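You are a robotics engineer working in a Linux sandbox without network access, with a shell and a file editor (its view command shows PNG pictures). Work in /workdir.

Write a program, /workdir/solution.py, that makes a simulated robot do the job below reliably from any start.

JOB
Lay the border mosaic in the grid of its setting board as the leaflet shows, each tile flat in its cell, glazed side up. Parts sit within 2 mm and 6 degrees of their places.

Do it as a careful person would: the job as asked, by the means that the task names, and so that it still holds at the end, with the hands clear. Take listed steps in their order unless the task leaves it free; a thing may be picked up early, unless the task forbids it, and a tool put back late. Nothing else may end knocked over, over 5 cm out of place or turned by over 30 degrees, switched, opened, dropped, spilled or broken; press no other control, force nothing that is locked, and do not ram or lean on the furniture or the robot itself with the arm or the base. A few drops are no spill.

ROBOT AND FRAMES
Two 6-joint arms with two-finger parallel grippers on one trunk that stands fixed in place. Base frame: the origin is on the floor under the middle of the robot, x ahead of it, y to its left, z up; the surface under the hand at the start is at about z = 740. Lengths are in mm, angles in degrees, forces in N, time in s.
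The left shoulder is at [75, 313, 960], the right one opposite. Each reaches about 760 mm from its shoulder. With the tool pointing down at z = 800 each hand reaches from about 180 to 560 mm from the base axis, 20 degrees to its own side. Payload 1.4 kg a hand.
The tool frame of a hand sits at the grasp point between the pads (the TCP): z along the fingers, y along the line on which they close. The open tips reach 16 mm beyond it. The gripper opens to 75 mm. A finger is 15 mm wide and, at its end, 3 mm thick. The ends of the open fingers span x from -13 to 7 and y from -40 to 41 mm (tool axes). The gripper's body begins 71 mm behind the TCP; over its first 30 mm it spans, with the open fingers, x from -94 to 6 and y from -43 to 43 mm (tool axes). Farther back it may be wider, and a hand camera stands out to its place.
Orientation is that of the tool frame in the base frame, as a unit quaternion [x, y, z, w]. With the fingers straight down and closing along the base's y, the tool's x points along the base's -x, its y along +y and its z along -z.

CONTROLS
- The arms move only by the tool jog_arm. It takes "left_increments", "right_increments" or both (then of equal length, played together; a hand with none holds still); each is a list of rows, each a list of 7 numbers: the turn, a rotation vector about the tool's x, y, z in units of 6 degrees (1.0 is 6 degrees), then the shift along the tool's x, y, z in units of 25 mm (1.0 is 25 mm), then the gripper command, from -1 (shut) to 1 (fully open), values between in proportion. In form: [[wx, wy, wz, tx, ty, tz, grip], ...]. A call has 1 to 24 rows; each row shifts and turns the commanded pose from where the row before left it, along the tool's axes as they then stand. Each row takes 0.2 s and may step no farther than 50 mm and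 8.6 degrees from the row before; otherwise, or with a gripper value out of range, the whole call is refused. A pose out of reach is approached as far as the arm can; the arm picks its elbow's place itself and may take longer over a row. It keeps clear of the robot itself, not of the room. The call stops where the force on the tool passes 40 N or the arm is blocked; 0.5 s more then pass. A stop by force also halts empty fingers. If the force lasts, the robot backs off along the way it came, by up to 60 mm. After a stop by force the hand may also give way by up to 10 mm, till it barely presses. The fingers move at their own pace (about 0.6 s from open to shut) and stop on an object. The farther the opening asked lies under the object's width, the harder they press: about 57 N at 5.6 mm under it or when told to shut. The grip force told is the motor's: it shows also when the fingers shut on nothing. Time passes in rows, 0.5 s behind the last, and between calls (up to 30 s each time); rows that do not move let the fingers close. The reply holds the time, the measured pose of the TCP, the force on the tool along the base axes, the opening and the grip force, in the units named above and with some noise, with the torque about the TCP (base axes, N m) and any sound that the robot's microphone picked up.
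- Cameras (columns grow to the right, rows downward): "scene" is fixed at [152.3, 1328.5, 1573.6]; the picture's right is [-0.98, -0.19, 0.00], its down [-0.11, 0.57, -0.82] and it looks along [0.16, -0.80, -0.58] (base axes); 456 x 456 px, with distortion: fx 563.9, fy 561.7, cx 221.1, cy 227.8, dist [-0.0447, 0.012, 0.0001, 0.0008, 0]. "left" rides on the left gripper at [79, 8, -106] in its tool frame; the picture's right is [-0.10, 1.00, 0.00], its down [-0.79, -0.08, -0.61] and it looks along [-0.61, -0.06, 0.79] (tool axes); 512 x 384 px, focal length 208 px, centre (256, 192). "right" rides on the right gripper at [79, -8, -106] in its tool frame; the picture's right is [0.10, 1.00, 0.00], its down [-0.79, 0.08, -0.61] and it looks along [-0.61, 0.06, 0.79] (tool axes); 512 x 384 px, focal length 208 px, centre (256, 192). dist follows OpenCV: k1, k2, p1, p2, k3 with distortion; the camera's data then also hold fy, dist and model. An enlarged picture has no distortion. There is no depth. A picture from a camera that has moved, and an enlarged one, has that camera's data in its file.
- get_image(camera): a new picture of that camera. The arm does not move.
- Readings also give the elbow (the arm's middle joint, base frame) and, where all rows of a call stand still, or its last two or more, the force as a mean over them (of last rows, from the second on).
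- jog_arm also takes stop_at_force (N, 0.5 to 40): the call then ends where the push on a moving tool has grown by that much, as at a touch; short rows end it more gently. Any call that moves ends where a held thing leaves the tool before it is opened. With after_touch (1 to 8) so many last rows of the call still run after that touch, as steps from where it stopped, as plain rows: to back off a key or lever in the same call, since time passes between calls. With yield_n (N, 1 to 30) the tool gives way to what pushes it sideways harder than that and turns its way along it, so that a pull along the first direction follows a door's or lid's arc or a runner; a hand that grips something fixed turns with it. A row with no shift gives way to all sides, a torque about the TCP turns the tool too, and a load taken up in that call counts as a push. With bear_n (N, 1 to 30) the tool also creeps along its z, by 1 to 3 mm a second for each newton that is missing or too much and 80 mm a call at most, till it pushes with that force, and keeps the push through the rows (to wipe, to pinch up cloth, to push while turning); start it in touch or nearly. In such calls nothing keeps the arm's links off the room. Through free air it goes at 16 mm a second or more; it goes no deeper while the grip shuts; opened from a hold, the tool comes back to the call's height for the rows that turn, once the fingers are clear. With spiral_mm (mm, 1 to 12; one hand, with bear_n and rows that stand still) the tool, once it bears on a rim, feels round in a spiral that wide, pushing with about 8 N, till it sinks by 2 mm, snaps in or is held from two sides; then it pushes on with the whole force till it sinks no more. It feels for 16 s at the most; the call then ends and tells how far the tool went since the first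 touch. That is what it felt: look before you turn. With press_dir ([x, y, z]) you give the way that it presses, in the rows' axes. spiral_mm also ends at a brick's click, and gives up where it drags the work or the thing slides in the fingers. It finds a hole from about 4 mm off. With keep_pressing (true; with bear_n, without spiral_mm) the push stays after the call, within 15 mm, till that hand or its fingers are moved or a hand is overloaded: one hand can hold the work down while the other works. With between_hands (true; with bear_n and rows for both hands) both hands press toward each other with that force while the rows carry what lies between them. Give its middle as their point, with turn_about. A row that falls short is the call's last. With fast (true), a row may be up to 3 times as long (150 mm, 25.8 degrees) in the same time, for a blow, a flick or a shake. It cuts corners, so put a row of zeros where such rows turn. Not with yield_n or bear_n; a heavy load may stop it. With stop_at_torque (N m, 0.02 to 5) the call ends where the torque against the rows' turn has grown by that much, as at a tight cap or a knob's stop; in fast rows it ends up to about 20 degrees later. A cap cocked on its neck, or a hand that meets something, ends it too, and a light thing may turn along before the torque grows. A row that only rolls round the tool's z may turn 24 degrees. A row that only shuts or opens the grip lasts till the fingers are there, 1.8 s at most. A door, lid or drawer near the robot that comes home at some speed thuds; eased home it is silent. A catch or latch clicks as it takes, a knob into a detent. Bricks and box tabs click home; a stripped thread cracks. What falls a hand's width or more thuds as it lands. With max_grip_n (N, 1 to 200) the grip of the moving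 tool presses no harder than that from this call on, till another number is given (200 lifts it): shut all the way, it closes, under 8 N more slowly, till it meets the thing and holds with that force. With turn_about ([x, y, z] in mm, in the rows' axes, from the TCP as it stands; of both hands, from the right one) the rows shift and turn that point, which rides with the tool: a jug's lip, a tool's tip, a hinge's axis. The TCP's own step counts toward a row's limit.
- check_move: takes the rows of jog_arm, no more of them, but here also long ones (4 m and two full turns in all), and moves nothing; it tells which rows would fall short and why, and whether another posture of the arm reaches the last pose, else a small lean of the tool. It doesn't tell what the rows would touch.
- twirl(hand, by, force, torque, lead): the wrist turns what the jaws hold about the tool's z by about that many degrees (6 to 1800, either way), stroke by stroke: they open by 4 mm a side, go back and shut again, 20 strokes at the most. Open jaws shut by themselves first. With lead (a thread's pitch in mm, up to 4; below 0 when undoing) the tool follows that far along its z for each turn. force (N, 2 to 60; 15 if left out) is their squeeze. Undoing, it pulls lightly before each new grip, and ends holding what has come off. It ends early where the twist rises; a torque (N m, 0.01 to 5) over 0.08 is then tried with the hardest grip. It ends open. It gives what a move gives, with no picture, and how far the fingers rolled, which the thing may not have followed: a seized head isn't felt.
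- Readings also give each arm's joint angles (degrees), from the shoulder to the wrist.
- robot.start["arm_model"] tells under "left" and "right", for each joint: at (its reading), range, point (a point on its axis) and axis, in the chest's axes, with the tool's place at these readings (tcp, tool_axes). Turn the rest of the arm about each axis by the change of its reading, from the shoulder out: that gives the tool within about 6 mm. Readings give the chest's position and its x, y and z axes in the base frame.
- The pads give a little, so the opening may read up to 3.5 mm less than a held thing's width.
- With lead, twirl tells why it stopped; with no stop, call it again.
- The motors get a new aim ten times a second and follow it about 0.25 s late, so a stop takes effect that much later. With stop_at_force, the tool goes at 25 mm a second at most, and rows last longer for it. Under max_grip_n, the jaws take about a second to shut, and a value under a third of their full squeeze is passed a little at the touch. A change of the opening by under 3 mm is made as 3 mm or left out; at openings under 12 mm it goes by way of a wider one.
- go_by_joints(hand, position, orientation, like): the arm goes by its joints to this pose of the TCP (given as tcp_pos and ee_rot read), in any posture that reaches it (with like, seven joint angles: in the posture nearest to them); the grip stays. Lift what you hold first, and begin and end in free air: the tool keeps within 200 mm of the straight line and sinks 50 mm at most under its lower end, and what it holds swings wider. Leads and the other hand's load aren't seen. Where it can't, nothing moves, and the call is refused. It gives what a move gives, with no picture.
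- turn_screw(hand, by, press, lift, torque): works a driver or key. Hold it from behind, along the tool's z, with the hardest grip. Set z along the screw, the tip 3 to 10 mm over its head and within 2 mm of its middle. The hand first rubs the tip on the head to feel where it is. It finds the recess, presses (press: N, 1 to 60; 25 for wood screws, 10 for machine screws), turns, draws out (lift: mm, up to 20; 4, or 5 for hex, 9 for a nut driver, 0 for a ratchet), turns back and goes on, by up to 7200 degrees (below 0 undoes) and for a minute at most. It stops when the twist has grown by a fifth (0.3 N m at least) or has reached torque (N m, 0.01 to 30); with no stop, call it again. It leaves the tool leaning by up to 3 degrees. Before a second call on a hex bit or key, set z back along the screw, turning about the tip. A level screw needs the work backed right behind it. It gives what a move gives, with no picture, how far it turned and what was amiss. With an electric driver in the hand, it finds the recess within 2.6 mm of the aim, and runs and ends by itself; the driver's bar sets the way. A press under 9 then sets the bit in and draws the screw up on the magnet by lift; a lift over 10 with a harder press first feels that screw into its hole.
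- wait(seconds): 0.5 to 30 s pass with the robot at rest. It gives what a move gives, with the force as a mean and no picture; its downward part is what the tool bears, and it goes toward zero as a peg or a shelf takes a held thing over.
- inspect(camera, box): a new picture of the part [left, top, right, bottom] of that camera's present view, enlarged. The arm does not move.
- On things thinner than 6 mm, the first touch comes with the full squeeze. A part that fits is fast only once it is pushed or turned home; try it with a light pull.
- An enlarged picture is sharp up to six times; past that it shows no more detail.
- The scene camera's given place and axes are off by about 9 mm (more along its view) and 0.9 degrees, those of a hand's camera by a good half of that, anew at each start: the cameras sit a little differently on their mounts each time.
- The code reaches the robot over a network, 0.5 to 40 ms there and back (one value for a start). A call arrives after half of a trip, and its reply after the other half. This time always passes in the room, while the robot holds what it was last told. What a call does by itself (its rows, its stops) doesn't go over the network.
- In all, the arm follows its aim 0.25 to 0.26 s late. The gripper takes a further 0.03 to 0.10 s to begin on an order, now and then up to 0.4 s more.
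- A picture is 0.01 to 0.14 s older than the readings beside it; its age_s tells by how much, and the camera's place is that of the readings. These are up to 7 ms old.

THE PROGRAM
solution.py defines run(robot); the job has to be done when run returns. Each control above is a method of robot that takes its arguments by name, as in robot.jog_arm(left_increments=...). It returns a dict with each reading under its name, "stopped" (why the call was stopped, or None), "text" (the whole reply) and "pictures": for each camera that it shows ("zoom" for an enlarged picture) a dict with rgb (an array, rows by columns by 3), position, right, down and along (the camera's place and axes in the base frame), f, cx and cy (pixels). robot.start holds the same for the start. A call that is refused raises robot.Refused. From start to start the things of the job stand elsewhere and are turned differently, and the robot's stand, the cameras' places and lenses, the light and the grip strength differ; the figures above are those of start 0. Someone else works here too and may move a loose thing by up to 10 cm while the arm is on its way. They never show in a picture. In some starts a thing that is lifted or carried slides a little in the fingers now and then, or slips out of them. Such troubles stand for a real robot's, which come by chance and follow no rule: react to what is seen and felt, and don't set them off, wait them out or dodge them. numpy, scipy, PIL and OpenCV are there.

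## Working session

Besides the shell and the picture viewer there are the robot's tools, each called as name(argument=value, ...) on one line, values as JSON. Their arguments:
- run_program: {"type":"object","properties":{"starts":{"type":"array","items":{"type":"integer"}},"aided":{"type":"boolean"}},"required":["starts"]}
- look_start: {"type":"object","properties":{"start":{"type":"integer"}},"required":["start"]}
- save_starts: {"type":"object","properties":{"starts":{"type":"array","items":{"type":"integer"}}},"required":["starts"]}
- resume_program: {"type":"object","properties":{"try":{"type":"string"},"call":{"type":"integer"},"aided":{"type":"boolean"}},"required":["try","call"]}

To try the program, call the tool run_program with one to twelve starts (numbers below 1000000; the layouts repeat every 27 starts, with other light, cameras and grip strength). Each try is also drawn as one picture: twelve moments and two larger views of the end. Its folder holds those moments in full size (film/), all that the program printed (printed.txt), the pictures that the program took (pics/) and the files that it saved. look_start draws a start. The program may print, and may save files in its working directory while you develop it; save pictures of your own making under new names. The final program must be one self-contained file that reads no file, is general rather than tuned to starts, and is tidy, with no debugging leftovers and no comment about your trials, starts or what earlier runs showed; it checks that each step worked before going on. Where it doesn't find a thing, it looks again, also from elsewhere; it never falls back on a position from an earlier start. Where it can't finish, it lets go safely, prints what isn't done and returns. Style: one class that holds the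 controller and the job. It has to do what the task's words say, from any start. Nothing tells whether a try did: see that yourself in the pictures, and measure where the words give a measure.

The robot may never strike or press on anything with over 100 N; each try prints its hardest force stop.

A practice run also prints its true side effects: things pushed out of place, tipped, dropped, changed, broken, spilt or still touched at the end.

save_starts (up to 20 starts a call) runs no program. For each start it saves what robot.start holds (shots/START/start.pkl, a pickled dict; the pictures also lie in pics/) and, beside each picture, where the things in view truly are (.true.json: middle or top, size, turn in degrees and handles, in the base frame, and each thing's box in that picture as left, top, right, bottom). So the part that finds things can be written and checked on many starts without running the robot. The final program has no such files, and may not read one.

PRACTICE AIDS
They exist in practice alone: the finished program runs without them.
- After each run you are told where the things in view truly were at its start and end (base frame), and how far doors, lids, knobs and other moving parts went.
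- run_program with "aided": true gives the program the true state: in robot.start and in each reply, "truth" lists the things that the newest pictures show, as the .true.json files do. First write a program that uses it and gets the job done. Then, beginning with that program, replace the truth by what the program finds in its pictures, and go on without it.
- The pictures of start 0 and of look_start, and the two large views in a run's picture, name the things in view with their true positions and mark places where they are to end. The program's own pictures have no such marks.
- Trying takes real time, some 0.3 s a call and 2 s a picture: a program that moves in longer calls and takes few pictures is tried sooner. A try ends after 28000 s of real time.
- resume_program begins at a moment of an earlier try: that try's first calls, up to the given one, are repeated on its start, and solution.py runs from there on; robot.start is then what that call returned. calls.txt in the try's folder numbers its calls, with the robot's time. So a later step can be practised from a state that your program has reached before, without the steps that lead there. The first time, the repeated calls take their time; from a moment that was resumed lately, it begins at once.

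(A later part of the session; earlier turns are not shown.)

```bash
cd /workdir; sed -n 1,380p src/d_ctrl.py
```

```text
# ------------------------------------------------------------------------------------ the job

TABLE_Z = 740.0
MAP_SIZE, MAP_STEP = 300, 5.0
GRIP_FORCE, RUB_FORCE = 30, 4


class Trouble(Exception):
    """A step didn't work out."""


class MosaicSetter:
    """Drives both arms, keeps track of the board and the tiles, and lays the mosaic."""

    def __init__(self, robot):
        self.robot = robot
        self.arms = [make_arm(robot.start, side) for side in ("left", "right")]
        self.layer = self.board = None
        self.hands, self.board_views = [], []
        self.cells = make_cells()
        self.tiles, self.lost, self.failed_picks = [], [], []
        self.bare = np.zeros((MAP_SIZE, MAP_SIZE), bool)
        self.relief = np.zeros((MAP_SIZE, MAP_SIZE))
        self.map, self.surveys, self.checked = None, 0, {}

    # -------------------------------------------------------------------------------- moving

    def take_readings(self, arm, reply):
        arm.read, arm.width = read_pose(reply, arm.side), reply[arm.side + "_width"]
        if arm.load and arm.width < arm.load.grasp.width - 6:
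            kind, arm.load = arm.load.kind, None
            self.lost.append((kind.upright, tip_of(true_tool(arm))))
            raise Trouble(f"a {kind.name} slipped out of the fingers")

    def rest(self, arm):
        """Waits till the arm has stopped swaying."""
        for _ in range(6):
            if not arm.swaying:
                return
            before = arm.read
            self.take_readings(arm, self.robot.wait(seconds=0.5))
            arm.swaying = norm(to_vector(inv(before) @ arm.read) * [1, 1, 1, 3, 3, 3]) > 0.7

    def jog(self, arm, steps, **options):
        """Plays steps that are given in the tool's frame, and tells whether the arm could follow them."""
        for first in range(0, len(steps), 24):
            reply = self.robot.jog_arm(**rows_for(arm, steps[first:first + 24]), **options)
            arm.swaying = True
            self.take_readings(arm, reply)
            if reply["stopped"]:
                self.take_readings(arm, self.robot.wait(seconds=1.5))
                raise Trouble(f"the {arm.side} hand was stopped: {reply['stopped']}")
            if "short by" in reply["text"]:
                return False
        return True

    def move(self, arm, *goals, stride=45, **options):
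        return self.jog(arm, steps_through(arm, goals, stride, 8.4), **options)

    def settle(self, arm, goal, tolerance=0.5, tries=4):
        """Nudges the tool on until the fingertips are where they should be."""
        for _ in range(tries):
            error = to_vector(inv(true_tool(arm)) @ goal)
            if norm(tip_of(goal) - tip_of(true_tool(arm))) < tolerance and norm(error[3:]) < 0.7:
                return True
            self.move(arm, true_tool(arm) @ from_vector(0.75 * error))
        return False

    def set_opening(self, arm, opening, **options):
        arm.opening = opening
        self.jog(arm, [np.eye(4)], **options)

    def route(self, arm, goal):
        """Poses that lead the tool to a goal over board and tiles, and turn it only where there is room."""
        def raised(tool):
            swing = (180 - slope(tool)) / 2 if arm.load else 0
            return shift(z=max(self.carry_z + swing - tip_of(tool)[2], 0)) @ tool

        def in_the_clear(tool):
            offset = tool[:2, 3] - arm.base[:2]
            x, y = arm.base[:2] + unit(offset) * np.clip(norm(offset), 280, 430)
            return pose(tool[:3, :3], [max(x, 290) if abs(y) < 540 else x, y, tool[2, 3]])

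        start = true_tool(arm)
        way = [start, raised(start), in_the_clear(raised(start)), in_the_clear(raised(goal)), raised(goal), goal]
        step = to_vector(inv(way[1]) @ way[4])
        if norm(step[:3]) < 80 and norm(step[3:]) < 30:
            del way[2:4]
        return [b for a, b in zip(way, way[1:]) if b is goal or abs(b - a).max() > 0.01]

    def travel(self, arm, goal, tolerance=8):
        for _ in range(2):
            followed = self.move(arm, *self.route(arm, goal), stride=30 if arm.load else 45)
            if followed or norm(to_vector(inv(true_tool(arm)) @ goal)) < tolerance:
                return
        raise Trouble(f"the {arm.side} arm fell short of its goal")

    def park(self, arm):
        self.travel(arm, self.station(arm, 40, 290, 930))

    def turn_to(self, arm):
        """Gets the other arm out of this arm's way."""
        for other in self.arms:
            if other is not arm and norm(other.read[:3, 3] - self.station(other, 40, 290, 930)[:3, 3]) > 60:
                self.park(other)

    @property
    def table_z(self):
        return TABLE_Z if self.board is None else self.board[2, 3] - BOARD_THICKNESS

    @property
    def carry_z(self):
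        return self.table_z + BOARD_THICKNESS + 32

    def station(self, arm, bearing, radius, z, lean=0):
        """A pose that faces away from the arm's foot; bearings count towards the arm's own side."""
        bearing *= np.sign(arm.base[1])
        return hand_pose([*apply(turn("z", bearing), [radius, 0, 0])[:2] + arm.base[:2], z], bearing, lean)

    # -------------------------------------------------------------------------------- looking

    def snap(self, arm, points=None):
        """A picture from the hand's camera, enlarged round some points in the room if these are given."""
        self.rest(arm)
        if points is None:
            picture = self.robot.get_image(camera=arm.side)["pictures"][arm.side]
        else:
            lens = self.robot.start["pictures"][arm.side]
            size = np.array(lens["rgb"].shape[1::-1])
            whole = Record(f=lens["f"], centre=np.array([lens["cx"], lens["cy"]]))
            pixels = np.clip(project(whole, apply(inv(true_tool(arm) @ true_mount(arm)), points)), 0, size)
            half = size / 2 * np.clip((np.ptp(pixels, axis=0) / size).max(), 1 / 6, 0.9)
            middle = np.clip((pixels.min(0) + pixels.max(0)) / 2, half, size - half)
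            box = np.r_[middle - half, middle + half].round().tolist()
            picture = self.robot.inspect(camera=arm.side, box=box)["pictures"]["zoom"]
        view = Record(arm=arm, rgb=picture["rgb"].astype(np.float32), f=picture["f"], width=arm.width,
                      centre=np.array([picture["cx"], picture["cy"]]), read=camera_pose(picture) @ inv(arm.mount))
        view.eye = true_tool(arm, view.read) @ true_mount(arm)
        view.blocked = gripper_mask(view, 2 if points is None else 0.5) | silhouette(view, TRUNK_POINTS)
        return view

    def close_up(self, arm, kind, tile, margin):
        """An enlarged picture of a tile with a margin, without what reaches far behind the fingers."""
        self.rest(arm)
        points = apply(inv(true_tool(arm)) @ tile, prism(inset(kind.outline, -margin), 0, kind.height))
        return self.snap(arm, apply(true_tool(arm), np.maximum(points, [-25 - margin, -np.inf, -np.inf])))

    def calibrate(self):
        """Fits the board's pose and the errors of joints and cameras to all views of the board."""
        def misses(x):
            self.board = shift(*x[:3]) @ turn("z", x[3])
            left, right = x[4:].reshape(2, -1)
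            parts = [[(x[2] - TABLE_Z - BOARD_THICKNESS) / 4], (left - right)[12:] / 0.3]
            for arm, errors in zip(self.arms, (left, right)):
                arm.errors = errors
                parts.append((errors - USUAL_ERRORS) / ERROR_SIZES)
                for point, ray in arm.finger_marks:
                    local = apply(inv(true_mount(arm)), point)
                    parts.append((local[:2] - ray * local[2]) / 0.1)
            for view, seen in self.board_views:
                tool = self.board @ inv(seen) @ inv(true_mount(view.arm))
                parts.append(to_vector(inv(true_tool(view.arm, view.read)) @ tool) / [1, 1, 0.6, 0.2, 0.2, 0.2])
            return np.concatenate(parts)

        guess = np.r_[self.board[:3, 3], heading(self.board[:, 0]), self.arms[0].errors, self.arms[1].errors]
        misses(least_squares(misses, guess, max_nfev=8).x)

    def learn_from(self, view, reach):
        """Calibrates with a whole picture if it shows enough of the grid, and tells whether it does."""
        fit = search_ribs(view, inv(view.eye) @ self.board, reach)
        if not fit or fit.matched < 200 or fit.share < 0.6:
            return False
        self.board_views.append((view, fit.pose))
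        self.calibrate()
        view.eye = true_tool(view.arm, view.read) @ true_mount(view.arm)
        return True

    def find_board(self):
        """Looks round with each hand until one of them has seen the whole grid."""
        for bearings, arm in product([(-15, 35), (-55, 85)], self.arms):
            self.turn_to(arm)
            for bearing in bearings:
                self.travel(arm, self.station(arm, bearing, 300, 940, 5))
                if self.close_in_on_board(self.snap(arm)):
                    return
        raise Trouble("the setting board wasn't found")

    def close_in_on_board(self, view):
        z = TABLE_Z + BOARD_THICKNESS
        for lean in (0, 0, -15, -30, -40, 15):
            points = backproject(view, view.eye, grid_pixels(view), z)[:, :2]
            if len(points) < 150:
                return False
            middle, size, angle = cv2.minAreaRect(points.astype(np.float32))
            arm = min(self.arms, key=lambda arm: norm(arm.base[:2] - middle))
            bearing, distance = heading(middle - arm.base[:2]), norm(middle - arm.base[:2])
            yaw = bearing + (angle + 90 * (size[0] > size[1]) - bearing + 90) % 180 - 90
            goal = hand_pose([*middle, z], yaw, lean + max(distance - 350, 0) / 4) @ shift(15, 0, -165)
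            if joint_room(arm, goal) < 0 or not self.clear_of_trunk(arm, goal):
                continue
            self.turn_to(arm)
            self.travel(arm, goal)
            view = self.snap(arm)
            fit = find_grid(view, view.eye, z)
            if fit:
                self.layer = arm
                self.board = level(view.eye @ fit.pose, z)
                self.board_views.append((view, fit.pose))
                self.calibrate()
                return True
        return False

    def measure_fingers(self, arm, earlier):
        """Finds the open fingertips in the hand's camera; two pictures have to agree on them."""
        view = self.snap(arm, apply(true_tool(arm), [[0, -52, 10], [0, 52, 10]]))
        points = [np.array([5.3, side * (arm.width / 2 + 1.6), 14.7]) for side in (-1, 1)]
        pixels = [finger_apex(view, project(view, apply(inv(arm.mount), point)), 0.1 * view.f) for point in points]
        if all(pixel is not None for pixel in pixels):
            rays = (np.array(pixels) - view.centre) / view.f
            for other in earlier:
                if abs(rays - other).max() < 0.002:
                    arm.finger_marks = list(zip(points, (rays + other) / 2))
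            earlier.append(rays)

    def learn_arm(self, arm, count):
        """Looks at the board in several postures, to learn how far the arm's readings are off."""
        self.turn_to(arm)
        arm.opening = FULL_OPENING
        offset = self.board[:2, 3] - arm.base[:2]
        fingers, taken = [], 0
        for yaw, lean, aside, height in [(0, 15, 0, 110), (35, 5, 0, 90), (80, 0, -40, 60), (60, 25, 40, 80),
                                         (0, 0, 60, 50), (-40, 25, -50, 80), (-80, 0, 30, 60), (0, 0, -60, 50),
                                         (-20, 30, 0, 120), (20, 30, 0, 70)]:
            if taken >= count and arm.finger_marks:
                break
            for back in range(0, 400, 20):
                tip = self.board[:3, 3] + apply(turn("z", heading(offset)), [-back, aside, height + back / 5])
                facing = heading(offset) + yaw * max(1 - back / 400, 0)
                goal = hand_pose(tip + apply(turn("z", facing), [35 - lean, 0, 0]), facing, lean)
                if joint_room(arm, goal) > 8 and norm(tip_of(goal)[:2] - arm.base[:2]) < 480:
                    break
            if not self.can_look_from(arm, goal):
                continue
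            self.travel(arm, goal)
            if not arm.finger_marks:
                self.measure_fingers(arm, fingers)
            view = self.snap(arm)
            taken += self.learn_from(view, 10 if taken > 1 else 30)
        if taken > 1 and arm.finger_marks:
            arm.table_colour = table_colour(view.rgb, gripper_mask(view, 0))
            self.hands.append(arm)

    # -------------------------------------------------------------------------------- the table

    def map_cells(self, points):
        return tuple(np.clip(apply(inv(self.map), points)[:, 1::-1] / MAP_STEP + 0.5, 0, MAP_SIZE - 1).astype(int).T)

    def board_pixels(self, view, margin, bottom=-BOARD_THICKNESS):
        return silhouette(view, apply(self.board, prism(round_about(inset(rectangle(*BOARD), -margin), 12), bottom, 0)))

    def known_tiles(self, but=None):
        """The kinds and poses in the room of all laid and loose tiles but one."""
        laid = [(cell.kind, self.board @ cell.tile) for cell in self.cells if cell.tile is not None and cell is not but]
        return laid + [(tile.kind, tile.pose) for tile in self.tiles if tile is not but]

    def surfaces(self, view):
        taken = [cover(view, kind, place, 2) for kind, place in self.known_tiles()]
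        return classify(view, self.board_pixels(view, 0, 0), np.any(taken, axis=0))

    def forget(self, tile):
        self.tiles = [other for other in self.tiles if other is not tile]

    def lose(self, tile):
        """Notes that a tile has to be searched for round the place where it was."""
        self.forget(tile)
        self.lost.append((tile.kind.upright, tile.pose[:3, 3]))

    def observe(self, view):
        """Updates the loose tiles and the map of the table from a whole picture.

        A tile's range is the distance from which it was seen; a stray, measured from close by, has none.
        """
        masks = self.surfaces(view)
        found = find_tiles(view, masks, self.board_pixels(view, 4), self.table_z)
        self.tiles = [tile for tile in self.tiles if share_in_view(view, tile) < 1
                      or norm(tile.pose[:3, 3] - view.eye[:3, 3]) > min(1.1 * tile.range, 400)]
        earlier, known = self.tiles[:], masks["table"].copy()
        for new in found:
            known |= cover(view, new.kind, new.pose, 6)
            rivals = [tile for tile in earlier if overlap(tile, new) > 100
                      or tile.kind is new.kind and norm(tile.pose[:2, 3] - new.pose[:2, 3]) < 25]
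            if all(tile.range > 1.05 * new.range for tile in rivals):
                for rival in rivals:
                    self.forget(rival)
                self.tiles.append(new)
        self.bare |= from_above(view, known, self.map, self.bare.shape, MAP_STEP) > 0.9
        self.raise_relief()
        note("observe", view=view, found=[(t.kind.name, t.pose, t.score, t.colour) for t in found])  # debug

    def raise_relief(self):
        """Whatever hides the table behind the board is taken for a steep slope, as the leaflet is."""
        bare = cv2.morphologyEx(self.bare.astype(np.uint8), cv2.MORPH_CLOSE, np.ones((13, 13)))
        first = MAP_SIZE // 2 + int((BOARD[1] / 2 + 15) / MAP_STEP)
        columns = np.arange(first, MAP_SIZE)
        last_bare = np.maximum.accumulate(np.where(bare[:, first:], columns, 0), axis=1)
        self.relief[:, first:] = np.where(last_bare > 0, (columns - last_bare) * MAP_STEP * 1.8, 0)
        self.relief = cv2.dilate(self.relief, np.ones((7, 3)))

    def survey(self, enough):
        """Looks over the table with both hands until enough() holds; each survey looks from other places."""
        offset = (0, -20, 10, -10)[self.surveys % 4]
        near, far = (300 + 2 * offset, 940, 0), (430, 930, 22)
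        self.surveys += 1
        for arm in sorted(self.hands, key=lambda arm: norm(arm.read[:2, 3] - self.board[:2, 3])):
            for bearing, ring in [(-45, near), (-45, far), (-5, far), (-5, near), (35, near), (35, far),
                                  (75, far), (75, near), (115, near), (115, far)]:
                goal = self.station(arm, bearing + offset, *ring)
                if enough():
                    return
                if norm(apply(goal, [0, 0, 220])[:2] - self.board[:2, 3]) < 680 and self.clear_of_trunk(arm, goal):
                    self.turn_to(arm)
                    arm.opening = FULL_OPENING
                    self.travel(arm, goal)
                    view = self.snap(arm)
                    if self.surveys == 1:
                        self.learn_from(view, 14)
                    self.observe(view)

    def floor(self, points, margin, but=None):
        """The height of what lies under points or within margin of that."""
        floor = self.table_z + self.relief[self.map_cells(points)]
        things = [(rectangle(*BOARD), self.board, 0), (rectangle(*GRID), self.board, RIB_HEIGHT)]
        for outline, frame, height in things + [(kind.outline, at, kind.height) for kind, at in self.known_tiles(but)]:
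            if norm(frame[:2, 3] - points[0, :2]) < 150 + abs(outline).max():
                over = outside(outline, frame, points) < margin
                floor[over] = np.maximum(floor[over], frame[2, 3] + height)
        return floor

    def clearance(self, points, margin, but=None):
        """The least height of points over the floor; it is far below zero where they are in the trunk."""
        if ((points > TRUNK_FROM) & (points < TRUNK_TO)).all(1).any():
            return -100
        return (points[:, 2] - self.floor(points, margin, but)).min()

    def look_from(self, arm, point, yaw, distance):
        """Takes the open hand to a distance from a point, facing about this way; tells whether it could."""
        for lean, facing in product((0, 10, -15, 20, -30, 30, -40, 40, 50), (yaw, heading(point - arm.base))):
            goal = hand_pose(point, facing, lean) @ shift(-12, 0, -distance)
            sight = np.linspace(point + [0, 0, 30], apply(goal, arm.mount[:3, 3]), 12)
            if self.clearance(sight, 0) > -20 and self.can_look_from(arm, goal):
                self.turn_to(arm)
                arm.opening = FULL_OPENING
                self.travel(arm, goal, 50)
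                return True
        return False

    # -------------------------------------------------------------------------------- strays

    def match_near(self, view, masks, kind, near, reach, but=None):
        """The flat pose near a point in which a tile best explains what the known things don't."""
        on_board = self.board_pixels(view, 3)
        expected = masks["table"] | on_board & (masks["board"] | masks["rib"])
        for other, place in self.known_tiles(but):
            expected |= cover(view, other, place, 2) & masks[other.colour]
        expected |= on_board & ~self.board_pixels(view, -3, 0) & masks["black"]
        evidence = np.where(masks[kind.colour], ~expected, np.where(expected, -1, 0.5)) * (view.blocked == 0)
        return match_tile(view, evidence, masks[kind.colour] & ~expected, kind, near, reach)

    def resting(self, kind, place):
        """The pose in which a tile comes to rest on what lies under this place."""
        points = np.concatenate([round_about(kind.outline, 24) * share for share in (0.85, 0.5, 0.2)])
        floor = self.floor(apply(place, at_height(points, 0)), 0)
        z, *slopes = linprog([1, 0, 0], -np.c_[np.ones(len(points)), points], -floor, bounds=(None, None)).x
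        pitch, roll = np.degrees(np.arctan(slopes))
        return level(place, z) @ turn("y", -pitch) @ turn("x", roll)

    def match_stray(self, view, masks, kind, near, reach):
        """Like match_near, for a tile that may lie on other things, and so nearer to the camera."""
        for limit in (reach, 8, 8):
```

```bash
cd /workdir; sed -n 381,720p src/d_ctrl.py
```

```text
            match = self.match_near(view, masks, kind, near, limit)
            ray = apply(match.pose, [0, 0, kind.height]) - view.eye[:3, 3]
            near = match.pose[:3, 3] + ray * (self.resting(kind, match.pose)[2, 3] - near[2]) / ray[2]
        match.score -= self.relief[self.map_cells(near[None])][0] > 30
        return match

    def identify(self, view, kind, near):
        """Which way up a tile lies near a point, and its exact pose."""
        masks, fits = self.surfaces(view), []
        for shape in kind.shapes:
            match = self.match_stray(view, masks, shape, near, 18)
            flips = (0,) if shape.stripe is None else (0, 180)
            for flip, prior in product(flips, (match.pose, self.resting(shape, match.pose))):
                prior = prior @ turn("z", flip)
                fit = fit_tile([view], shape, prior, errors_in_view(view, prior, 1.5, 3, 3), self.known_tiles())
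                tile = Record(kind=shape, pose=fit.pose, range=0)
                afloat = abs(fit.pose[2, 3] - self.resting(shape, fit.pose)[2, 3])
                tile.merit = (fit.score + 0.5 * match.score + 0.8 * min(match.colour, 0.45)
                              - max(afloat - 6, 0) / 20 - max(0.6 - share_in_view(view, tile), 0))
                if shape.stripe is not None:
                    stripe = project(view, apply(inv(view.eye) @ fit.pose, shape.stripe))
                    tile.merit += 0.2 * sample(masks["yellow"].astype(float), stripe).mean() - 0.12
                fits.append(tile)
                log("      hypo", shape.name, flip, float(match.score), float(match.colour), float(fit.score), float(afloat), float(tile.merit), to_vector(inv(level(prior, self.table_z)) @ fit.pose))  # debug
        return max(fits, key=lambda tile: tile.merit)

    def search(self, kind, point):
        """Finds a tile that has fallen or tumbled round a point; if it is nearly in a cell, it stays there."""
        ruled_out = []
        for x, y in ((0, 0), (75, 75), (-75, -75), (75, -75), (-75, 75)):
            spot = np.array([point[0] + x, point[1] + y, self.table_z])
            near_board = outside(rectangle(*BOARD), self.board, spot) < 120
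            arm = self.layer if near_board or norm(spot - self.layer.base) < 540 else self.nearest_hand(spot)
            if not self.look_from(arm, spot, heading(spot - arm.base), 140):
                continue
            view = self.snap(arm)
            for match in ruled_out:
                view.blocked |= cover(view, match.kind, match.pose, 2)
            masks = self.surfaces(view)
            match = max((self.match_stray(view, masks, shape, spot + [0, 0, rise], 120) for shape, rise
                         in product(kind.shapes, (0, 29) if near_board else (0,))), key=lambda match: match.score)
            note("search", view=view, kind=kind, spot=spot, shape=match.kind, pose=match.pose, **STATE(self))  # debug
            log("SEARCH", kind.name, spot, match.kind.name, to_vector(match.pose)[[0, 1, 2, 5]], float(match.score))  # debug
            top = apply(match.pose, [0, 0, match.kind.height])
            if match.score < 0.45 or not self.look_from(arm, top, heading(top - arm.base) + 0.4 * x, 35):
                continue
            view = self.snap(arm, apply(match.pose, prism(inset(match.kind.outline, -22), 0, 10)))
            tile = self.identify(view, kind, match.pose[:3, 3])
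            note("identify", view=view, kind=kind, near=match.pose[:3, 3], shape=tile.kind, pose=tile.pose, **STATE(self))  # debug
            log("FOUND", tile.kind.name, tile.pose[:3, 3], heading(tile.pose[:, 0]), float(slope(tile.pose)), float(tile.merit))  # debug
            if tile.merit > 1:
                return self.take_in(tile)
            if match.score < 0.75:
                ruled_out.append(match)
        raise Trouble(f"a {kind.name} has gone missing")

    def take_in(self, tile):
        place = inv(self.board) @ tile.pose
        for cell in self.cells:
            if cell.kind is tile.kind and cell.tile is None:
                if overhang(cell.kind, inv(nearest_turn(cell.kind, cell.pose, place)) @ place) < 6:
                    cell.tile = place
                    return
        if slope(tile.pose) < 4:
            tile.pose = level(tile.pose, tile.pose[2, 3])
        lowest = apply(tile.pose, tile.kind.foot)[:, 2].min()
        if lowest < self.table_z + 8:
            tile.pose = shift(z=self.table_z - lowest) @ tile.pose
        self.tiles.append(tile)

    # -------------------------------------------------------------------------------- planning

    def nearest_hand(self, point):
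        return min(self.hands, key=lambda arm: norm(point - arm.base))

    def clear_of_trunk(self, arm, tool):
        """Whether the arm can come to a pose without meeting the robot's body; near it, the robot is asked."""
        x, y, _ = apply(tool, arm.wrist)
        if x > 300 or abs(y) > 580:
            return True
        key = (arm.side, *tool.round(2).ravel())
        if key not in self.checked and (x > 185 or abs(y) > 460 or tool[2, 3] > 850):
            deeper = shift(-3, 0, -3) @ tool
            reply = self.robot.check_move(**rows_for(arm, steps_through(arm, self.route(arm, deeper), 150, 30)[:24]))
            self.checked[key] = "body" not in reply["text"]
        return self.checked.get(key, False)

    def reaches(self, arm, tool):
        """Whether the arm's joints let it work in this pose and come to it from above."""
        return joint_room(arm, tool) > 5 and joint_room(arm, shift(z=self.carry_z - tip_of(tool)[2]) @ tool) > 2

    def can_look_from(self, arm, tool):
        return (joint_room(arm, tool) > 4 and self.clearance(apply(tool, gripper_points(FULL_OPENING)), 5) > 5
                and self.clear_of_trunk(arm, tool))

    def posture_at(self, arm, tip, yaws):
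        """The most upright pose, facing one of these ways, in which the hand can have its fingertips at a point."""
        options = (hand_pose(tip, yaw, lean) for lean, yaw in product((0, 15, -15, 30, -30, -40), yaws))
        return next((tool for tool in options if self.can_look_from(arm, tool)), None)

    def opening_for(self, place, grasp, tile):
        """How far the fingers have room to open round a tile, if at all; a stray's place is known more closely."""
        tool = place @ grasp.pose
        if self.clearance(apply(tool, grasp.opened), 4, tile) > 2:
            return grasp.opening
        return grasp.width + 7 if not tile.range and self.clearance(apply(tool, grasp.loosened), 1.5, tile) > 0 else 0

    def can_pick(self, arm, place, grasp, tile):
        tool = place @ grasp.pose
        return self.reaches(arm, tool) and self.opening_for(place, grasp, tile) and self.clear_of_trunk(arm, tool)

    def ways_to_lay(self, kind):
        """For each grasp, the free cells in which the fingers have room to let go of the tile."""
        ways = []
        for grasp, cell, angle in product(GRASPS[kind.name], self.cells, kind.turns):
            x, y = (self.board @ cell.pose)[:2, 3]
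            awkward = x < 200 or norm([x, y] - self.layer.base[:2]) > 480
            if cell.kind is kind and cell.tile is None and (abs(grasp.lean) <= 20 or awkward):
                target = cell.pose @ turn("z", angle)
                tool = self.board @ target @ grasp.pose
                if self.reaches(self.layer, tool) and self.clearance(apply(tool, grasp.loosened), 1.5) > -6:
                    ways.append(Record(grasp=grasp, cell=cell, target=target, tool=tool))
        return ways

    def best_way(self, place, tile, ways):
        """The best of these ways for a tile that lies at this place."""
        if tile.kind is tile.kind.upright and norm(place[:2, 3] - self.layer.base[:2]) < 620:
            for _, group in groupby(ways, key=lambda way: id(way.grasp)):
                group = list(group)
                if self.can_pick(self.layer, place, group[0].grasp, tile):
                    for way in group:
                        if self.clear_of_trunk(self.layer, way.tool):
                            return way
        return None

    def room(self, points, but):
        """How far points on the table are from its edges, from the board and from all loose tiles but one."""
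        bare = cv2.morphologyEx(self.bare.astype(np.uint8), cv2.MORPH_CLOSE, np.ones((3, 3)))
        gap = np.minimum(cv2.distanceTransform(bare, cv2.DIST_L2, 5)[self.map_cells(points)] * MAP_STEP - 8,
                         outside(rectangle(*BOARD), self.board, points) - 8)
        for other in self.tiles:
            if other is not but:
                gap = np.minimum(gap, outside(other.kind.outline, other.pose, points))
        return gap

    def free_places(self, tile):
        """Poses on the bare table with room for this tile and the fingers, and well within the layer's reach."""
        steps = np.arange(0, MAP_SIZE * MAP_STEP, 20)
        spots = apply(self.map, at_height(np.array(list(product(steps, steps))), 0))
        distance = norm(spots[:, :2] - self.layer.base[:2], axis=1)
        effort = norm(spots - tile.pose[:3, 3], axis=1) + np.maximum(distance - 430, 0) * 2
        good = (self.room(spots, tile) > min(tile.kind.radius, 45) + 15) & (distance > 220) & (distance < 490)
        good &= (spots[:, 0] > 260) | (abs(spots[:, 1]) > 540)
        for spot, angle in product(spots[good][np.argsort(effort[good])][:80:2], sorted(range(-150, 181, 30), key=abs)):
            place = shift(*spot) @ turn("z", heading(tile.pose[:, 0]) + angle)
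            if self.room(apply(place, tile.kind.rim), tile).min() > 15:
                yield place

    def plan_ferry(self, tile, ways):
        """An arm, a grasp and a place to put a tile down at, from where it can be laid."""
        picks = [(arm, grasp) for grasp, arm in product(GRASPS[tile.kind.name], self.hands)
                 if self.can_pick(arm, tile.pose, grasp, tile)]
        places = list(self.free_places(tile)) if picks else []
        plain = [way for way in ways if way.grasp.cost < ways[0].grasp.cost + 1]
        for choice in (plain, ways):
            for place in places:
                pick = next(((arm, grasp) for arm, grasp in picks[:6] if self.can_pick(arm, place, grasp, tile)), None)
                if pick and all(self.best_way(place @ turn("z", error), tile, choice) for error in (-8, 8)):
                    return *pick, place
        return None

    def plan_roll(self, tile):
        """An arm, a grasp and a pose in which to put down a tile that isn't upright, so that it tips over."""
        grasps = sorted(GRASPS[tile.kind.name], key=lambda grasp: grasp.cost - 3 * grasp.height)
        places = [place for place in self.free_places(tile)
                  if self.room(apply(place @ shift(y=-tile.kind.height), tile.kind.rim), tile).min() > 15]
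        for grasp, arm, angle in product(grasps, self.hands, tile.kind.turns):
            tipped = tile.kind.tipped @ turn("z", angle)
            lowest = apply(tipped @ grasp.pose, grasp.loosened)[:, 2].min()
            if lowest > -3 and self.can_pick(arm, tile.pose, grasp, tile):
                for place in places:
                    tool = place @ tipped @ grasp.pose
                    if (self.reaches(arm, tool) and self.clearance(apply(tool, grasp.loosened), 8, tile) > -3
                            and self.clear_of_trunk(arm, tool)):
                        return arm, grasp, place @ tipped
        return None

    def plan_drag(self, tile):
        """An arm, a pose with its fingertips on a tile, and a stroke that draws it into reach and into the clear."""
        point = apply(tile.pose, [0, 0, tile.kind.height])
        arm = self.nearest_hand(point)

        def cost(stroke):
            path = apply(tile.pose, tile.kind.rim) + np.linspace(0.2, 1, 9)[:, None, None] * stroke
            gaps = self.room(path.reshape(-1, 3), tile).reshape(9, -1).min(1)
            rolling = abs(stroke @ tile.pose[:3, 1]) if tile.kind is PENCIL else 0
            return (max(abs(norm((point + stroke - arm.base)[:2]) - 370) - 90, 0) + 0.2 * (norm(stroke) + rolling)
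                    + 2 * np.maximum(3 - gaps, 0).sum() + 2 * max(20 - gaps[-1], 0))

        strokes = sorted((apply(turn("z", angle), [length, 0, 0]) for angle, length
                          in product(range(0, 360, 15), (40, 75, 110, 150))), key=cost)
        points = gripper_points(0)
        for stroke, lean, roll in product(strokes[:20], (0, 20, -20, 35, -35, 45, -45, 50, 55, 60), (90, -90)):
            tool = hand_pose(point, heading(point - arm.base), lean) @ turn("z", roll)
            path = [shift(*share * stroke) @ tool for share in np.linspace(0, 1, 5)]
            if all(self.reaches(arm, step) and self.clearance(apply(step, points), 3, tile) > 2
                   for step in path) and all(self.clear_of_trunk(arm, step) for step in path[::2]):
                return arm, tool, stroke
        raise Trouble(f"a {tile.kind.name} is out of reach")

    # -------------------------------------------------------------------------------- handling

    def approach(self, arm, tile, hover):
        """Brings the tool to a pose that is given in a loose tile's frame, and finds the tile's exact place."""
        self.turn_to(arm)
        for _ in range(4):
            self.travel(arm, tile.pose @ hover)
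            if not tile.range:
                return
            view = self.close_up(arm, tile.kind, tile.pose, 18)
            match = self.match_near(view, self.surfaces(view), tile.kind, tile.pose[:3, 3], 18, tile)
            log("   match", match.pose[:2, 3] - tile.pose[:2, 3], float(match.score), float(match.colour))  # debug
            note("match", view=view, kind=tile.kind, pose=match.pose)  # debug
            if match.score < 0.5:
                break
            tile.pose = nearest_turn(match.kind, match.pose, tile.pose)
            if norm(tip_of(tile.pose @ hover)[:2] - tip_of(true_tool(arm))[:2]) < 7:
                return
        self.lose(tile)
        raise Trouble(f"the {tile.kind.name} isn't where it was")

    def locate(self, arm, tile):
        """Measures a loose tile's pose from close by."""
        view, flat = self.close_up(arm, tile.kind, tile.pose, 6), slope(tile.pose) < 1
        spread = errors_in_view(view, tile.pose, 1.2 if tile.range else 2, 2.5, 0.3 if flat else 2)
        fit = fit_tile([view], tile.kind, tile.pose, spread)
        note("locate", view=view, kind=tile.kind, prior=tile.pose, fit=fit.pose, table=self.table_z)  # debug
        log("   locate", to_vector(inv(tile.pose) @ fit.pose), fit.score)  # debug
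        if fit.score < 0.25:
            self.lose(tile)
            raise Trouble(f"the {tile.kind.name} doesn't lie as it should")
        tile.pose = level(fit.pose, fit.pose[2, 3]) if flat else fit.pose

    def pick(self, arm, tile, grasp):
        """Takes a loose tile by its sides."""
        above = shift(z=tile.kind.height + 9 - grasp.height) @ grasp.pose
        self.failed_picks.append(tile.pose[:3, 3])
        arm.opening = opening = self.opening_for(tile.pose, grasp, tile)
        self.approach(arm, tile, above)
        self.locate(arm, tile)
        goal = tile.pose @ grasp.pose
        if joint_room(arm, goal) < 2:
            tile.pose, tile.range = shift(z=max(self.table_z - tile.pose[2, 3], 0)) @ tile.pose, 0
            self.failed_picks.pop()
            raise Trouble(f"the {tile.kind.name} needs another grasp")
        if opening < grasp.opening:
            self.settle(arm, tile.pose @ shift(z=-5) @ above, 0.8)
        else:
            self.move(arm, tile.pose @ above, stride=8)
        self.move(arm, goal, stride=8)
        if tile.kind.stripe is not None and tip_of(goal)[2] < self.table_z + 17:
            self.touch_down(arm)
            felt = apply(true_tool(arm), finger_corners(opening, 1)[0])[:, 2].min() - tile.pose[2, 3]
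            log("   felt", float(felt))  # debug
            goal = shift(z=np.clip(felt + 0.5, -6, 6)) @ goal
            self.move(arm, shift(z=3) @ goal, stride=8)
        self.settle(arm, goal, 0.8)
        if norm(tip_of(goal) - tip_of(true_tool(arm))) < 2.5:
            self.set_opening(arm, 0, max_grip_n=GRIP_FORCE)
        log("   gripped", arm.width, "of", float(grasp.width), to_vector(inv(goal) @ true_tool(arm)))  # debug
        if not -2.2 < arm.width - grasp.width < 0.4:
            self.lose(tile)
            self.let_go(arm, opening)
            raise Trouble(f"the {tile.kind.name} wasn't gripped by its sides")
        self.failed_picks.pop()
        self.forget(tile)
        held = shift(*apply(inv(true_tool(arm)), goal[:3, 3]) * [1, 0, 1]) @ inv(grasp.pose)
        arm.load = Record(kind=tile.kind, grasp=grasp, origin=tile.pose, gripped=held, pose=held)

    def let_go(self, arm, opening, back=0):
        arm.load = None
        self.set_opening(arm, opening)
        tool = true_tool(arm)
        drawn = shift(*-back * tool[:2, 2]) @ tool
        self.move(arm, *[drawn] * (back > 0), shift(z=20) @ drawn, stride=10)

    def bear_down(self, arm, steps):
        self.jog(arm, steps, bear_n=RUB_FORCE, press_dir=(-true_tool(arm)[2, :3]).tolist(), keep_pressing=True)

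    def touch_down(self, arm):
        """Lowers the tool till it rests on something."""
        for _ in range(4):
            before = arm.read[2, 3]
            self.bear_down(arm, [np.eye(4)] * 8)
            log("   touch", tip_of(true_tool(arm)), SPY.last[arm.side + "_contact_force"])  # debug
            if before - arm.read[2, 3] < 0.5:
                return

    def put_down(self, arm, place):
        """Sets the held tile down; one that is tilted falls flat as the fingers draw back from under it."""
        load, tilted = arm.load, bool(slope(place) > 1)
        self.travel(arm, shift(z=14) @ place @ load.grasp.pose)
        self.move(arm, shift(z=5) @ place @ load.grasp.pose, stride=5)
        self.touch_down(arm)
        tile = Record(kind=load.kind, pose=place, range=np.inf)
        if tilted or load.kind is not load.kind.upright or place[2, 3] > self.table_z + 10:
            self.lose(tile)
        else:
            self.tiles.append(tile)
        self.let_go(arm, min(load.grasp.width + (6 if tilted else 10), FULL_OPENING), 30 * tilted)

    def rub(self, arm, stroke, stride):
        """Sets the shut fingertips down on what lies just under them and draws it along."""
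        self.touch_down(arm)
        goal = tip_of(true_tool(arm)) + stroke
        for _ in range(5):
            left = (goal - tip_of(true_tool(arm))) * [1, 1, 0]
            if left @ unit(stroke) < 0.5 * stride:
                break
            steps = steps_through(arm, [shift(*left + 2 * unit(left)) @ true_tool(arm)], stride, 8)
            self.bear_down(arm, [np.eye(4)] * 2 + steps)
            log("   rub to", tip_of(true_tool(arm)), SPY.last[arm.side + "_contact_force"])  # debug
        self.move(arm, shift(z=20) @ true_tool(arm), stride=10)

    def drag(self, tile):
        """Draws a tile that can't be gripped over the table."""
        self.failed_picks.append(tile.pose[:3, 3])
        arm, tool, stroke = self.plan_drag(tile)
        log("DRAG", arm.side, 180 - slope(tool), stroke)  # debug
        touch = inv(tile.pose) @ tool
        arm.opening = 40
        self.approach(arm, tile, shift(z=30) @ touch)
        self.set_opening(arm, 0)
        self.move(arm, shift(z=6) @ tile.pose @ touch, stride=10)
        tile.pose = shift(*stroke) @ tile.pose
        if tile.range:
            tile.range = np.inf
        else:
            self.lose(tile)
        self.rub(arm, stroke, 6)
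```

```bash
cd /workdir; sed -n 721,1020p src/d_ctrl.py
```

```text
    # -------------------------------------------------------------------------------- laying

    def neighbours(self, cell):
        return [(other.kind, other.tile) for other in self.cells if other.tile is not None and other is not cell]

    def register(self, cell, tile):
        """Where the board is as the hand's camera sees it round a cell; tile is its tile's pose in the room."""
        def visible(points, directions, tiles):
            clear = sample(view.blocked, project(view, apply(seen, points))) == 0
            for (kind, place), side in product(tiles + [(cell.kind, inv(self.board) @ tile)], (-0.8, 0.8)):
                clear &= ~hidden_by(kind, place, inv(seen)[:3, 3], points + side * np.cross(directions, [0, 0, 1]))
            return clear

        arm, laid = self.layer, self.neighbours(cell)
        round_fingers = level(true_tool(arm), self.board[2, 3]) @ shift(25)
        view = self.snap(arm, apply(round_fingers, at_height(rectangle(130, 130), 0)))
        seen = inv(view.eye) @ self.board
        rings = [apply(place, kind.rings[3]) for kind, place in laid if kind.colour != "black"]
        rims = np.array(short_pieces([edge for ring in rings for edge in zip(ring, np.roll(ring, -1, 0))])[:2])
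        rims = rims[:, visible(*rims, [(kind, place) for kind, place in laid if kind is PENCIL])]
        ribs = visible(RIB_POINTS + [0, 0, 1], RIB_DIRECTIONS, laid)
        fits = []
        for x, y in product((0, -4, 4), repeat=2):
            fits.append(fit_board(view, seen @ shift(x, y), [2, 2, 1.5, 0.35, 0.35, 0.5], (4, 3, 2, 1, 1), ribs,
                                  cell.pose[:3, 3], rims))
            if fits[-1] and fits[-1].share > 0.6:
                break
        fit = max(filter(None, fits), key=lambda fit: fit.matched, default=None)
        note("register", view=view, kind=cell.kind, tile=tile, board=self.board, ribs=fit and fit.pose, cell=cell.pose, visible=ribs, laid=[(k.name, t) for k, t in laid])  # debug
        if not fit or fit.matched < 15 or fit.share < 0.25:
            raise Trouble("the ribs of the grid weren't seen")
        log("   ribs", fit.matched, float(fit.share), len(fits), to_vector(inv(seen @ cell.pose) @ fit.pose @ cell.pose))  # debug
        return view.eye @ fit.pose

    def measure_load(self, arm):
        """Finds how the tile sits in the fingers; the pads leave it free to slide and to pitch."""
        def fit_within(slide):
            spread = likely_errors(load.gripped, np.eye(4), [slide, 0.4, slide, 1.0, 2 * slide, 0.8])
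            return fit_tile([view], load.kind, load.gripped, spread)

        load = arm.load
        view = self.close_up(arm, load.kind, true_tool(arm) @ load.pose, 6)
        view.eye = true_mount(arm)
        fit = fit_within(0.8)
        for slide in (2, 5):
            wider = fit_within(slide) if fit.score < 0.55 else fit
            if wider.score > fit.score + 0.06:
                fit, load.gripped = wider, wider.pose
        note("load", view=view, kind=load.kind, prior=load.pose, spread=None, fit=fit.pose, score=fit.score)  # debug
        log("   load", to_vector(fit.pose @ inv(load.pose) @ shift(*load.pose[:3, 3]))[:3] - load.pose[:3, 3], to_vector(fit.pose @ inv(load.pose))[3:], fit.score, load.gripped is fit.pose)  # debug
        if fit.score < 0.35:
            raise Trouble(f"the {load.kind.name} sits askew in the fingers")
        load.pose = fit.pose

    def misalignment(self, way, board, height=None):
        """How far the held tile is beside its cell, and how far under the height from which it is let go."""
        arm, kind = self.layer, way.cell.kind
        tile = inv(board @ way.target) @ true_tool(arm) @ arm.load.pose
        centred = self.board @ way.target @ shift(z=tile[2, 3]) @ inv(level(tile, tile[2, 3])) @ tile
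        fingers = self.clearance(apply(centred @ inv(arm.load.pose), way.grasp.loosened), 1.2, way.cell)
        lowest = apply(tile, kind.rings[0])[:, 2].min()
        rise = max(RIB_HEIGHT + 1.3 - lowest, 1.3 - fingers) if height is None else height - lowest
        return Record(tile=tile, aside=overhang(kind, tile), rise=rise)

    def line_up(self, way, board, tolerance, tries, height=None):
        """Nudges the held tile until it is level over its cell, and as low as ribs and neighbours allow."""
        arm = self.layer
        for attempt in range(tries):
            off = self.misalignment(way, board, height)
            if off.aside < tolerance and -1.5 < off.rise < 0.6 and slope(off.tile) * way.cell.kind.radius < 60:
                break
            tool, gain = true_tool(arm), 1.0 if abs(off.rise) > 2 else 0.65
            goal = board @ way.target @ shift(z=off.tile[2, 3] + off.rise) @ inv(arm.load.pose)
            self.move(arm, tool @ from_vector(gain * to_vector(inv(tool) @ goal)), stride=5)
        log("      line up", attempt, to_vector(off.tile), float(off.aside), float(off.rise))  # debug

    def lay(self, tile, way):
        """Takes a tile to its cell and lets it go just over the ribs."""
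        arm, cell = self.layer, way.cell
        self.pick(arm, tile, way.grasp)
        self.travel(arm, self.board @ way.target @ shift(z=20) @ inv(arm.load.pose))
        self.measure_load(arm)
        board = self.register(cell, true_tool(arm) @ arm.load.pose)
        self.line_up(way, board, 0.9, 3, 16)
        for attempt in range(12):
            self.line_up(way, board, 0.4, 6)
            board = self.register(cell, true_tool(arm) @ arm.load.pose)
            if self.ready(way, board, attempt) or attempt % 3 == 2:
                self.measure_load(arm)
                if self.ready(way, board, attempt):
                    break
        else:
            raise Trouble(f"the {cell.kind.name} couldn't be lined up with its cell")
        log("   RELEASE", attempt, to_vector(self.misalignment(way, board).tile))  # debug
        cell.tile = way.target
        self.let_go(arm, way.grasp.width + 6)

    def ready(self, way, board, attempt):
        off = self.misalignment(way, board)
        return off.aside < 0.6 + 0.05 * attempt and -2 < off.rise < 1

    def view_cell(self, cell):
        """Enlarged pictures of a cell from two sides, with the camera's poses in the board's frame."""
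        arm, views = self.layer, []
        point = apply(self.board @ cell.pose, [0, 0, 28])
        yaw = heading(-true_tool(arm)[:, 0])
        for turns in ((0, 45, -45, 90, -90, 180), (90, -90, 70, -70, 110, -110, 50, -50, 30, -30)):
            goal = self.posture_at(arm, point, yaw + np.array(turns))
            if goal is not None:
                arm.opening, yaw = FULL_OPENING, heading(-goal[:, 0])
                self.travel(arm, goal)
                cell.board = self.register(cell, self.board @ cell.tile)
                views.append(self.close_up(arm, cell.kind, cell.board @ cell.tile, 9))
                views[-1].eye = inv(cell.board) @ views[-1].eye
        if not views:
            raise Trouble(f"the cell of a {cell.kind.name} can't be seen")
        return views

    def examine(self, cell):
        """Measures how the tile at a cell lies, and whether it is down in its cell."""
        def best_of(priors):
            return max((fit_tile(views, cell.kind, prior, np.diag(spread), self.neighbours(cell), RIB_HEIGHT)
                        for prior, spread in priors), key=lambda fit: fit.score)

        views, target = self.view_cell(cell), nearest_turn(cell.kind, cell.pose, cell.tile)
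        wide = [2.5, 2.5, 2, 4, 4, 4]
        fit = best_of([(target, [0.4, 0.4, 0.6, 0.6, 0.6, 0.8]), (target @ shift(z=1.5), [1.2, 1.2, 1.5, 3, 3, 2]),
                       (cell.tile, wide)])
        if fit.score < 0.42:
            fit = best_of([(fit.pose, wide)] + [(cell.tile @ shift(x, y, z), wide) for x, y, z
                                                in product((-10, -5, 0, 5, 10), (-10, -5, 0, 5, 10), (3, 9))])
        note("examine", views=views, kind=cell.kind, prior=cell.tile, fit=fit.pose, cell=cell.pose, laid=[(k.name, t) for k, t in self.neighbours(cell)])  # debug
        log("LAID", cell.kind.name, to_vector(inv(target) @ fit.pose), apply(fit.pose, cell.kind.rings[0])[:, 2], fit.score)  # debug
        if fit.score < 0.36:
            cell.tile = None
            self.lost.append((cell.kind, apply(self.board, cell.pose[:3, 3])))
            raise Trouble(f"the {cell.kind.name} isn't at its cell")
        off = inv(target) @ fit.pose
        cell.seated = apply(off, cell.kind.foot)[:, 2].max() < 1.6 and overhang(cell.kind, off) < 1.6
        cell.tile = target @ shift(*0.8 * np.clip(off[:2, 3], -0.5, 0.5), -SETTLING) if cell.seated else fit.pose

    def seat(self, cell):
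        """Rubs a tile that has come to rest on a rib towards its cell."""
        arm, foot = self.layer, cell.kind.foot
        errors = (apply(nearest_turn(cell.kind, cell.pose, cell.tile), foot) - apply(cell.tile, foot)) * [1, 1, 0]
        weights = norm(errors, axis=1) ** 4
        spot, stroke = 0.6 * weights @ foot / weights.sum(), weights @ errors / weights.sum()
        point = apply(cell.board @ cell.tile, spot + [0, 0, cell.kind.height])
        yaws = heading(-true_tool(arm)[:, 0]) + np.array([0, 45, -45, 90, -90, 180])
        goal = self.posture_at(arm, point + [0, 0, 20], yaws)
        if goal is None:
            raise Trouble(f"the {cell.kind.name} can't be reached at its cell")
        arm.opening = 0
        self.travel(arm, shift(z=-16) @ goal)
        log("   SEAT", spot, stroke)  # debug
        self.rub(arm, cell.board[:3, :3] @ (stroke + unit(stroke)), 1.0)

    # -------------------------------------------------------------------------------- the whole

    def loose(self, kind):
        return [tile for tile in self.tiles if tile.kind.upright is kind]

    def failures(self, tile):
        return sum(norm(tile.pose[:3, 3] - place) < 20 for place in self.failed_picks)

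    def choose_tile(self, kind, ways):
        """The loose tile of this kind that is easiest to lay, as a fresh look shows it; strays come first."""
        def effort(tile):
            way = self.best_way(tile.pose, tile, ways)
            distance = norm(tile.pose[:3, 3] - self.nearest_hand(tile.pose[:3, 3]).base)
            return (way.grasp.cost if way else 30) + distance / 200 + 10 * self.failures(tile) - 60 * (not tile.range)

        if not self.loose(kind):
            self.survey(lambda: self.loose(kind))
        if not self.loose(kind):
            self.lost += [(kind, apply(self.board, [x, 0, 0])) for x in (-80, 80)]
            raise Trouble(f"no {kind.name} was found")
        tile = min(self.loose(kind), key=effort)
        way, point = self.best_way(tile.pose, tile, ways), tile.pose[:3, 3]
        arm = self.layer if way else self.nearest_hand(point)
        yaw = heading(-(tile.pose @ way.grasp.pose)[:, 0] if way else point - arm.base)
        if not tile.range or not self.look_from(arm, point, yaw, 120):
            return tile
        self.observe(self.snap(arm))
        near = [other for other in self.loose(kind) if norm(other.pose[:3, 3] - point) < 130]
        if not near:
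            self.lose(tile)
            raise Trouble(f"the {kind.name} isn't where it was")
        return min(near, key=lambda other: norm(other.pose[:3, 3] - point))

    def fetch(self, kind):
        """Lays a tile of this kind, or else brings one nearer to where it can be laid from."""
        ways = self.ways_to_lay(kind)
        if not ways:
            raise Trouble(f"no free cell for a {kind.name} can be reached")
        tile = self.choose_tile(kind, ways)
        if self.failures(tile) % 3 == 2:
            return self.drag(tile)
        way = self.best_way(tile.pose, tile, ways)
        log("TILE", tile.kind.name, to_vector(tile.pose)[[0, 1, 2, 5]], way and (way.grasp.height, way.grasp.lean, round(way.grasp.width)))  # debug
        if way:
            return self.lay(tile, way)
        plan = self.plan_ferry(tile, ways) if tile.kind is kind else self.plan_roll(tile)
        if not plan:
            return self.drag(tile)
        arm, grasp, place = plan
        log("FERRY", arm.side, grasp.lean, grasp.height, grasp.width, to_vector(place))  # debug
        self.pick(arm, tile, grasp)
        self.put_down(arm, place)

    def finish_cell(self, cell):
        """Sees whether a tile is down in its cell; if not, it is rubbed in or, failing that, laid anew."""
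        self.turn_to(self.layer)
        self.examine(cell)
        if cell.seated:
            return
        cell.rubs += 1
        if cell.rubs % 4:
            return self.seat(cell)
        self.tiles.append(Record(kind=cell.kind, pose=cell.board @ cell.tile, range=0))
        cell.tile = None

    def advance(self, kind):
        """Does the next thing that brings the cells of this kind nearer to being done."""
        self.checked = {}
        self.put_back()
        unseated = [cell for cell in self.cells if cell.tile is not None and not cell.seated]
        if self.lost:
            self.search(*self.lost.pop())
        elif unseated:
            self.finish_cell(unseated[0])
        else:
            self.fetch(kind)

    def put_back(self):
        for arm in self.arms:
            if arm.load:
                self.put_down(arm, arm.load.origin)

    def prepare(self):
        self.find_board()
        away = heading(self.board[:, 1] * np.sign(self.board[:2, 1] @ (self.board[:2, 3] - self.layer.base[:2])))
        self.map = shift(*self.board[:2, 3], self.table_z) @ turn("z", away) @ shift(*[-MAP_SIZE * MAP_STEP / 2] * 2)
        self.learn_arm(self.layer, 8)
        if not self.hands:
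            raise Trouble(f"the {self.layer.side} hand's camera couldn't be calibrated")
        self.learn_arm(next(arm for arm in self.arms if arm is not self.layer), 4)
        log("calibrated", self.arms[0].errors, self.arms[1].errors, to_vector(self.board))  # debug
        self.survey(lambda: all(len(self.loose(kind)) >= len(places) for kind, places in STEPS))
        log("survey", [len(self.loose(kind)) for kind in KINDS])  # debug
        note("map", bare=self.bare.copy(), relief=self.relief.copy(), map=self.map, board=self.board, tiles=[(t.kind.name, t.pose) for t in self.tiles], errors=[a.errors for a in self.arms])  # debug

    def lay_all(self):
        """Works through the leaflet's steps in their order."""
        for kind in KINDS:
            cells = [cell for cell in self.cells if cell.kind is kind]
            rounds = 20 + 8 * len(cells)
            while not all(cell.seated for cell in cells):
                if not rounds:
                    raise Trouble(f"not every {kind.name} could be laid")
                rounds -= 1
                with suppress(Trouble, self.robot.Refused):
                    self.advance(kind)

    def look_over(self):
        """Looks at both halves of the mosaic; a cell that doesn't show its tile's colour is in doubt again."""
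        for x in (-70, 70):
            point = apply(self.board, [x, 0, 10])
            if self.look_from(self.layer, point, heading(point - self.layer.base), 80):
                view = self.snap(self.layer)
                masks = self.surfaces(view)
                for cell in self.cells:
                    face = silhouette(view, apply(self.board @ cell.tile, cell.kind.rings[-1])) & (view.blocked == 0)
                    if cell.pose[0, 3] * x > 0 and masks[cell.kind.colour][face].sum() < 0.25 * face.sum():
                        log("DOUBT", cell.kind.name, masks[cell.kind.colour][face].mean())  # debug
                        cell.seated = False

    def run(self):
        try:
            self.prepare()
            self.lay_all()
            self.look_over()
            self.lay_all()
            print("The mosaic is laid: every tile was seen to be down in its cell.")
        except (Trouble, self.robot.Refused) as trouble:
            missing = [cell.kind.name for cell in self.cells if not cell.seated]
            print(f"Not done, as {trouble}. Still to be laid: {', '.join(missing)}.")
        for arm in self.arms * 2:
            with suppress(Trouble, self.robot.Refused):
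                self.put_back()
                self.park(arm)
```

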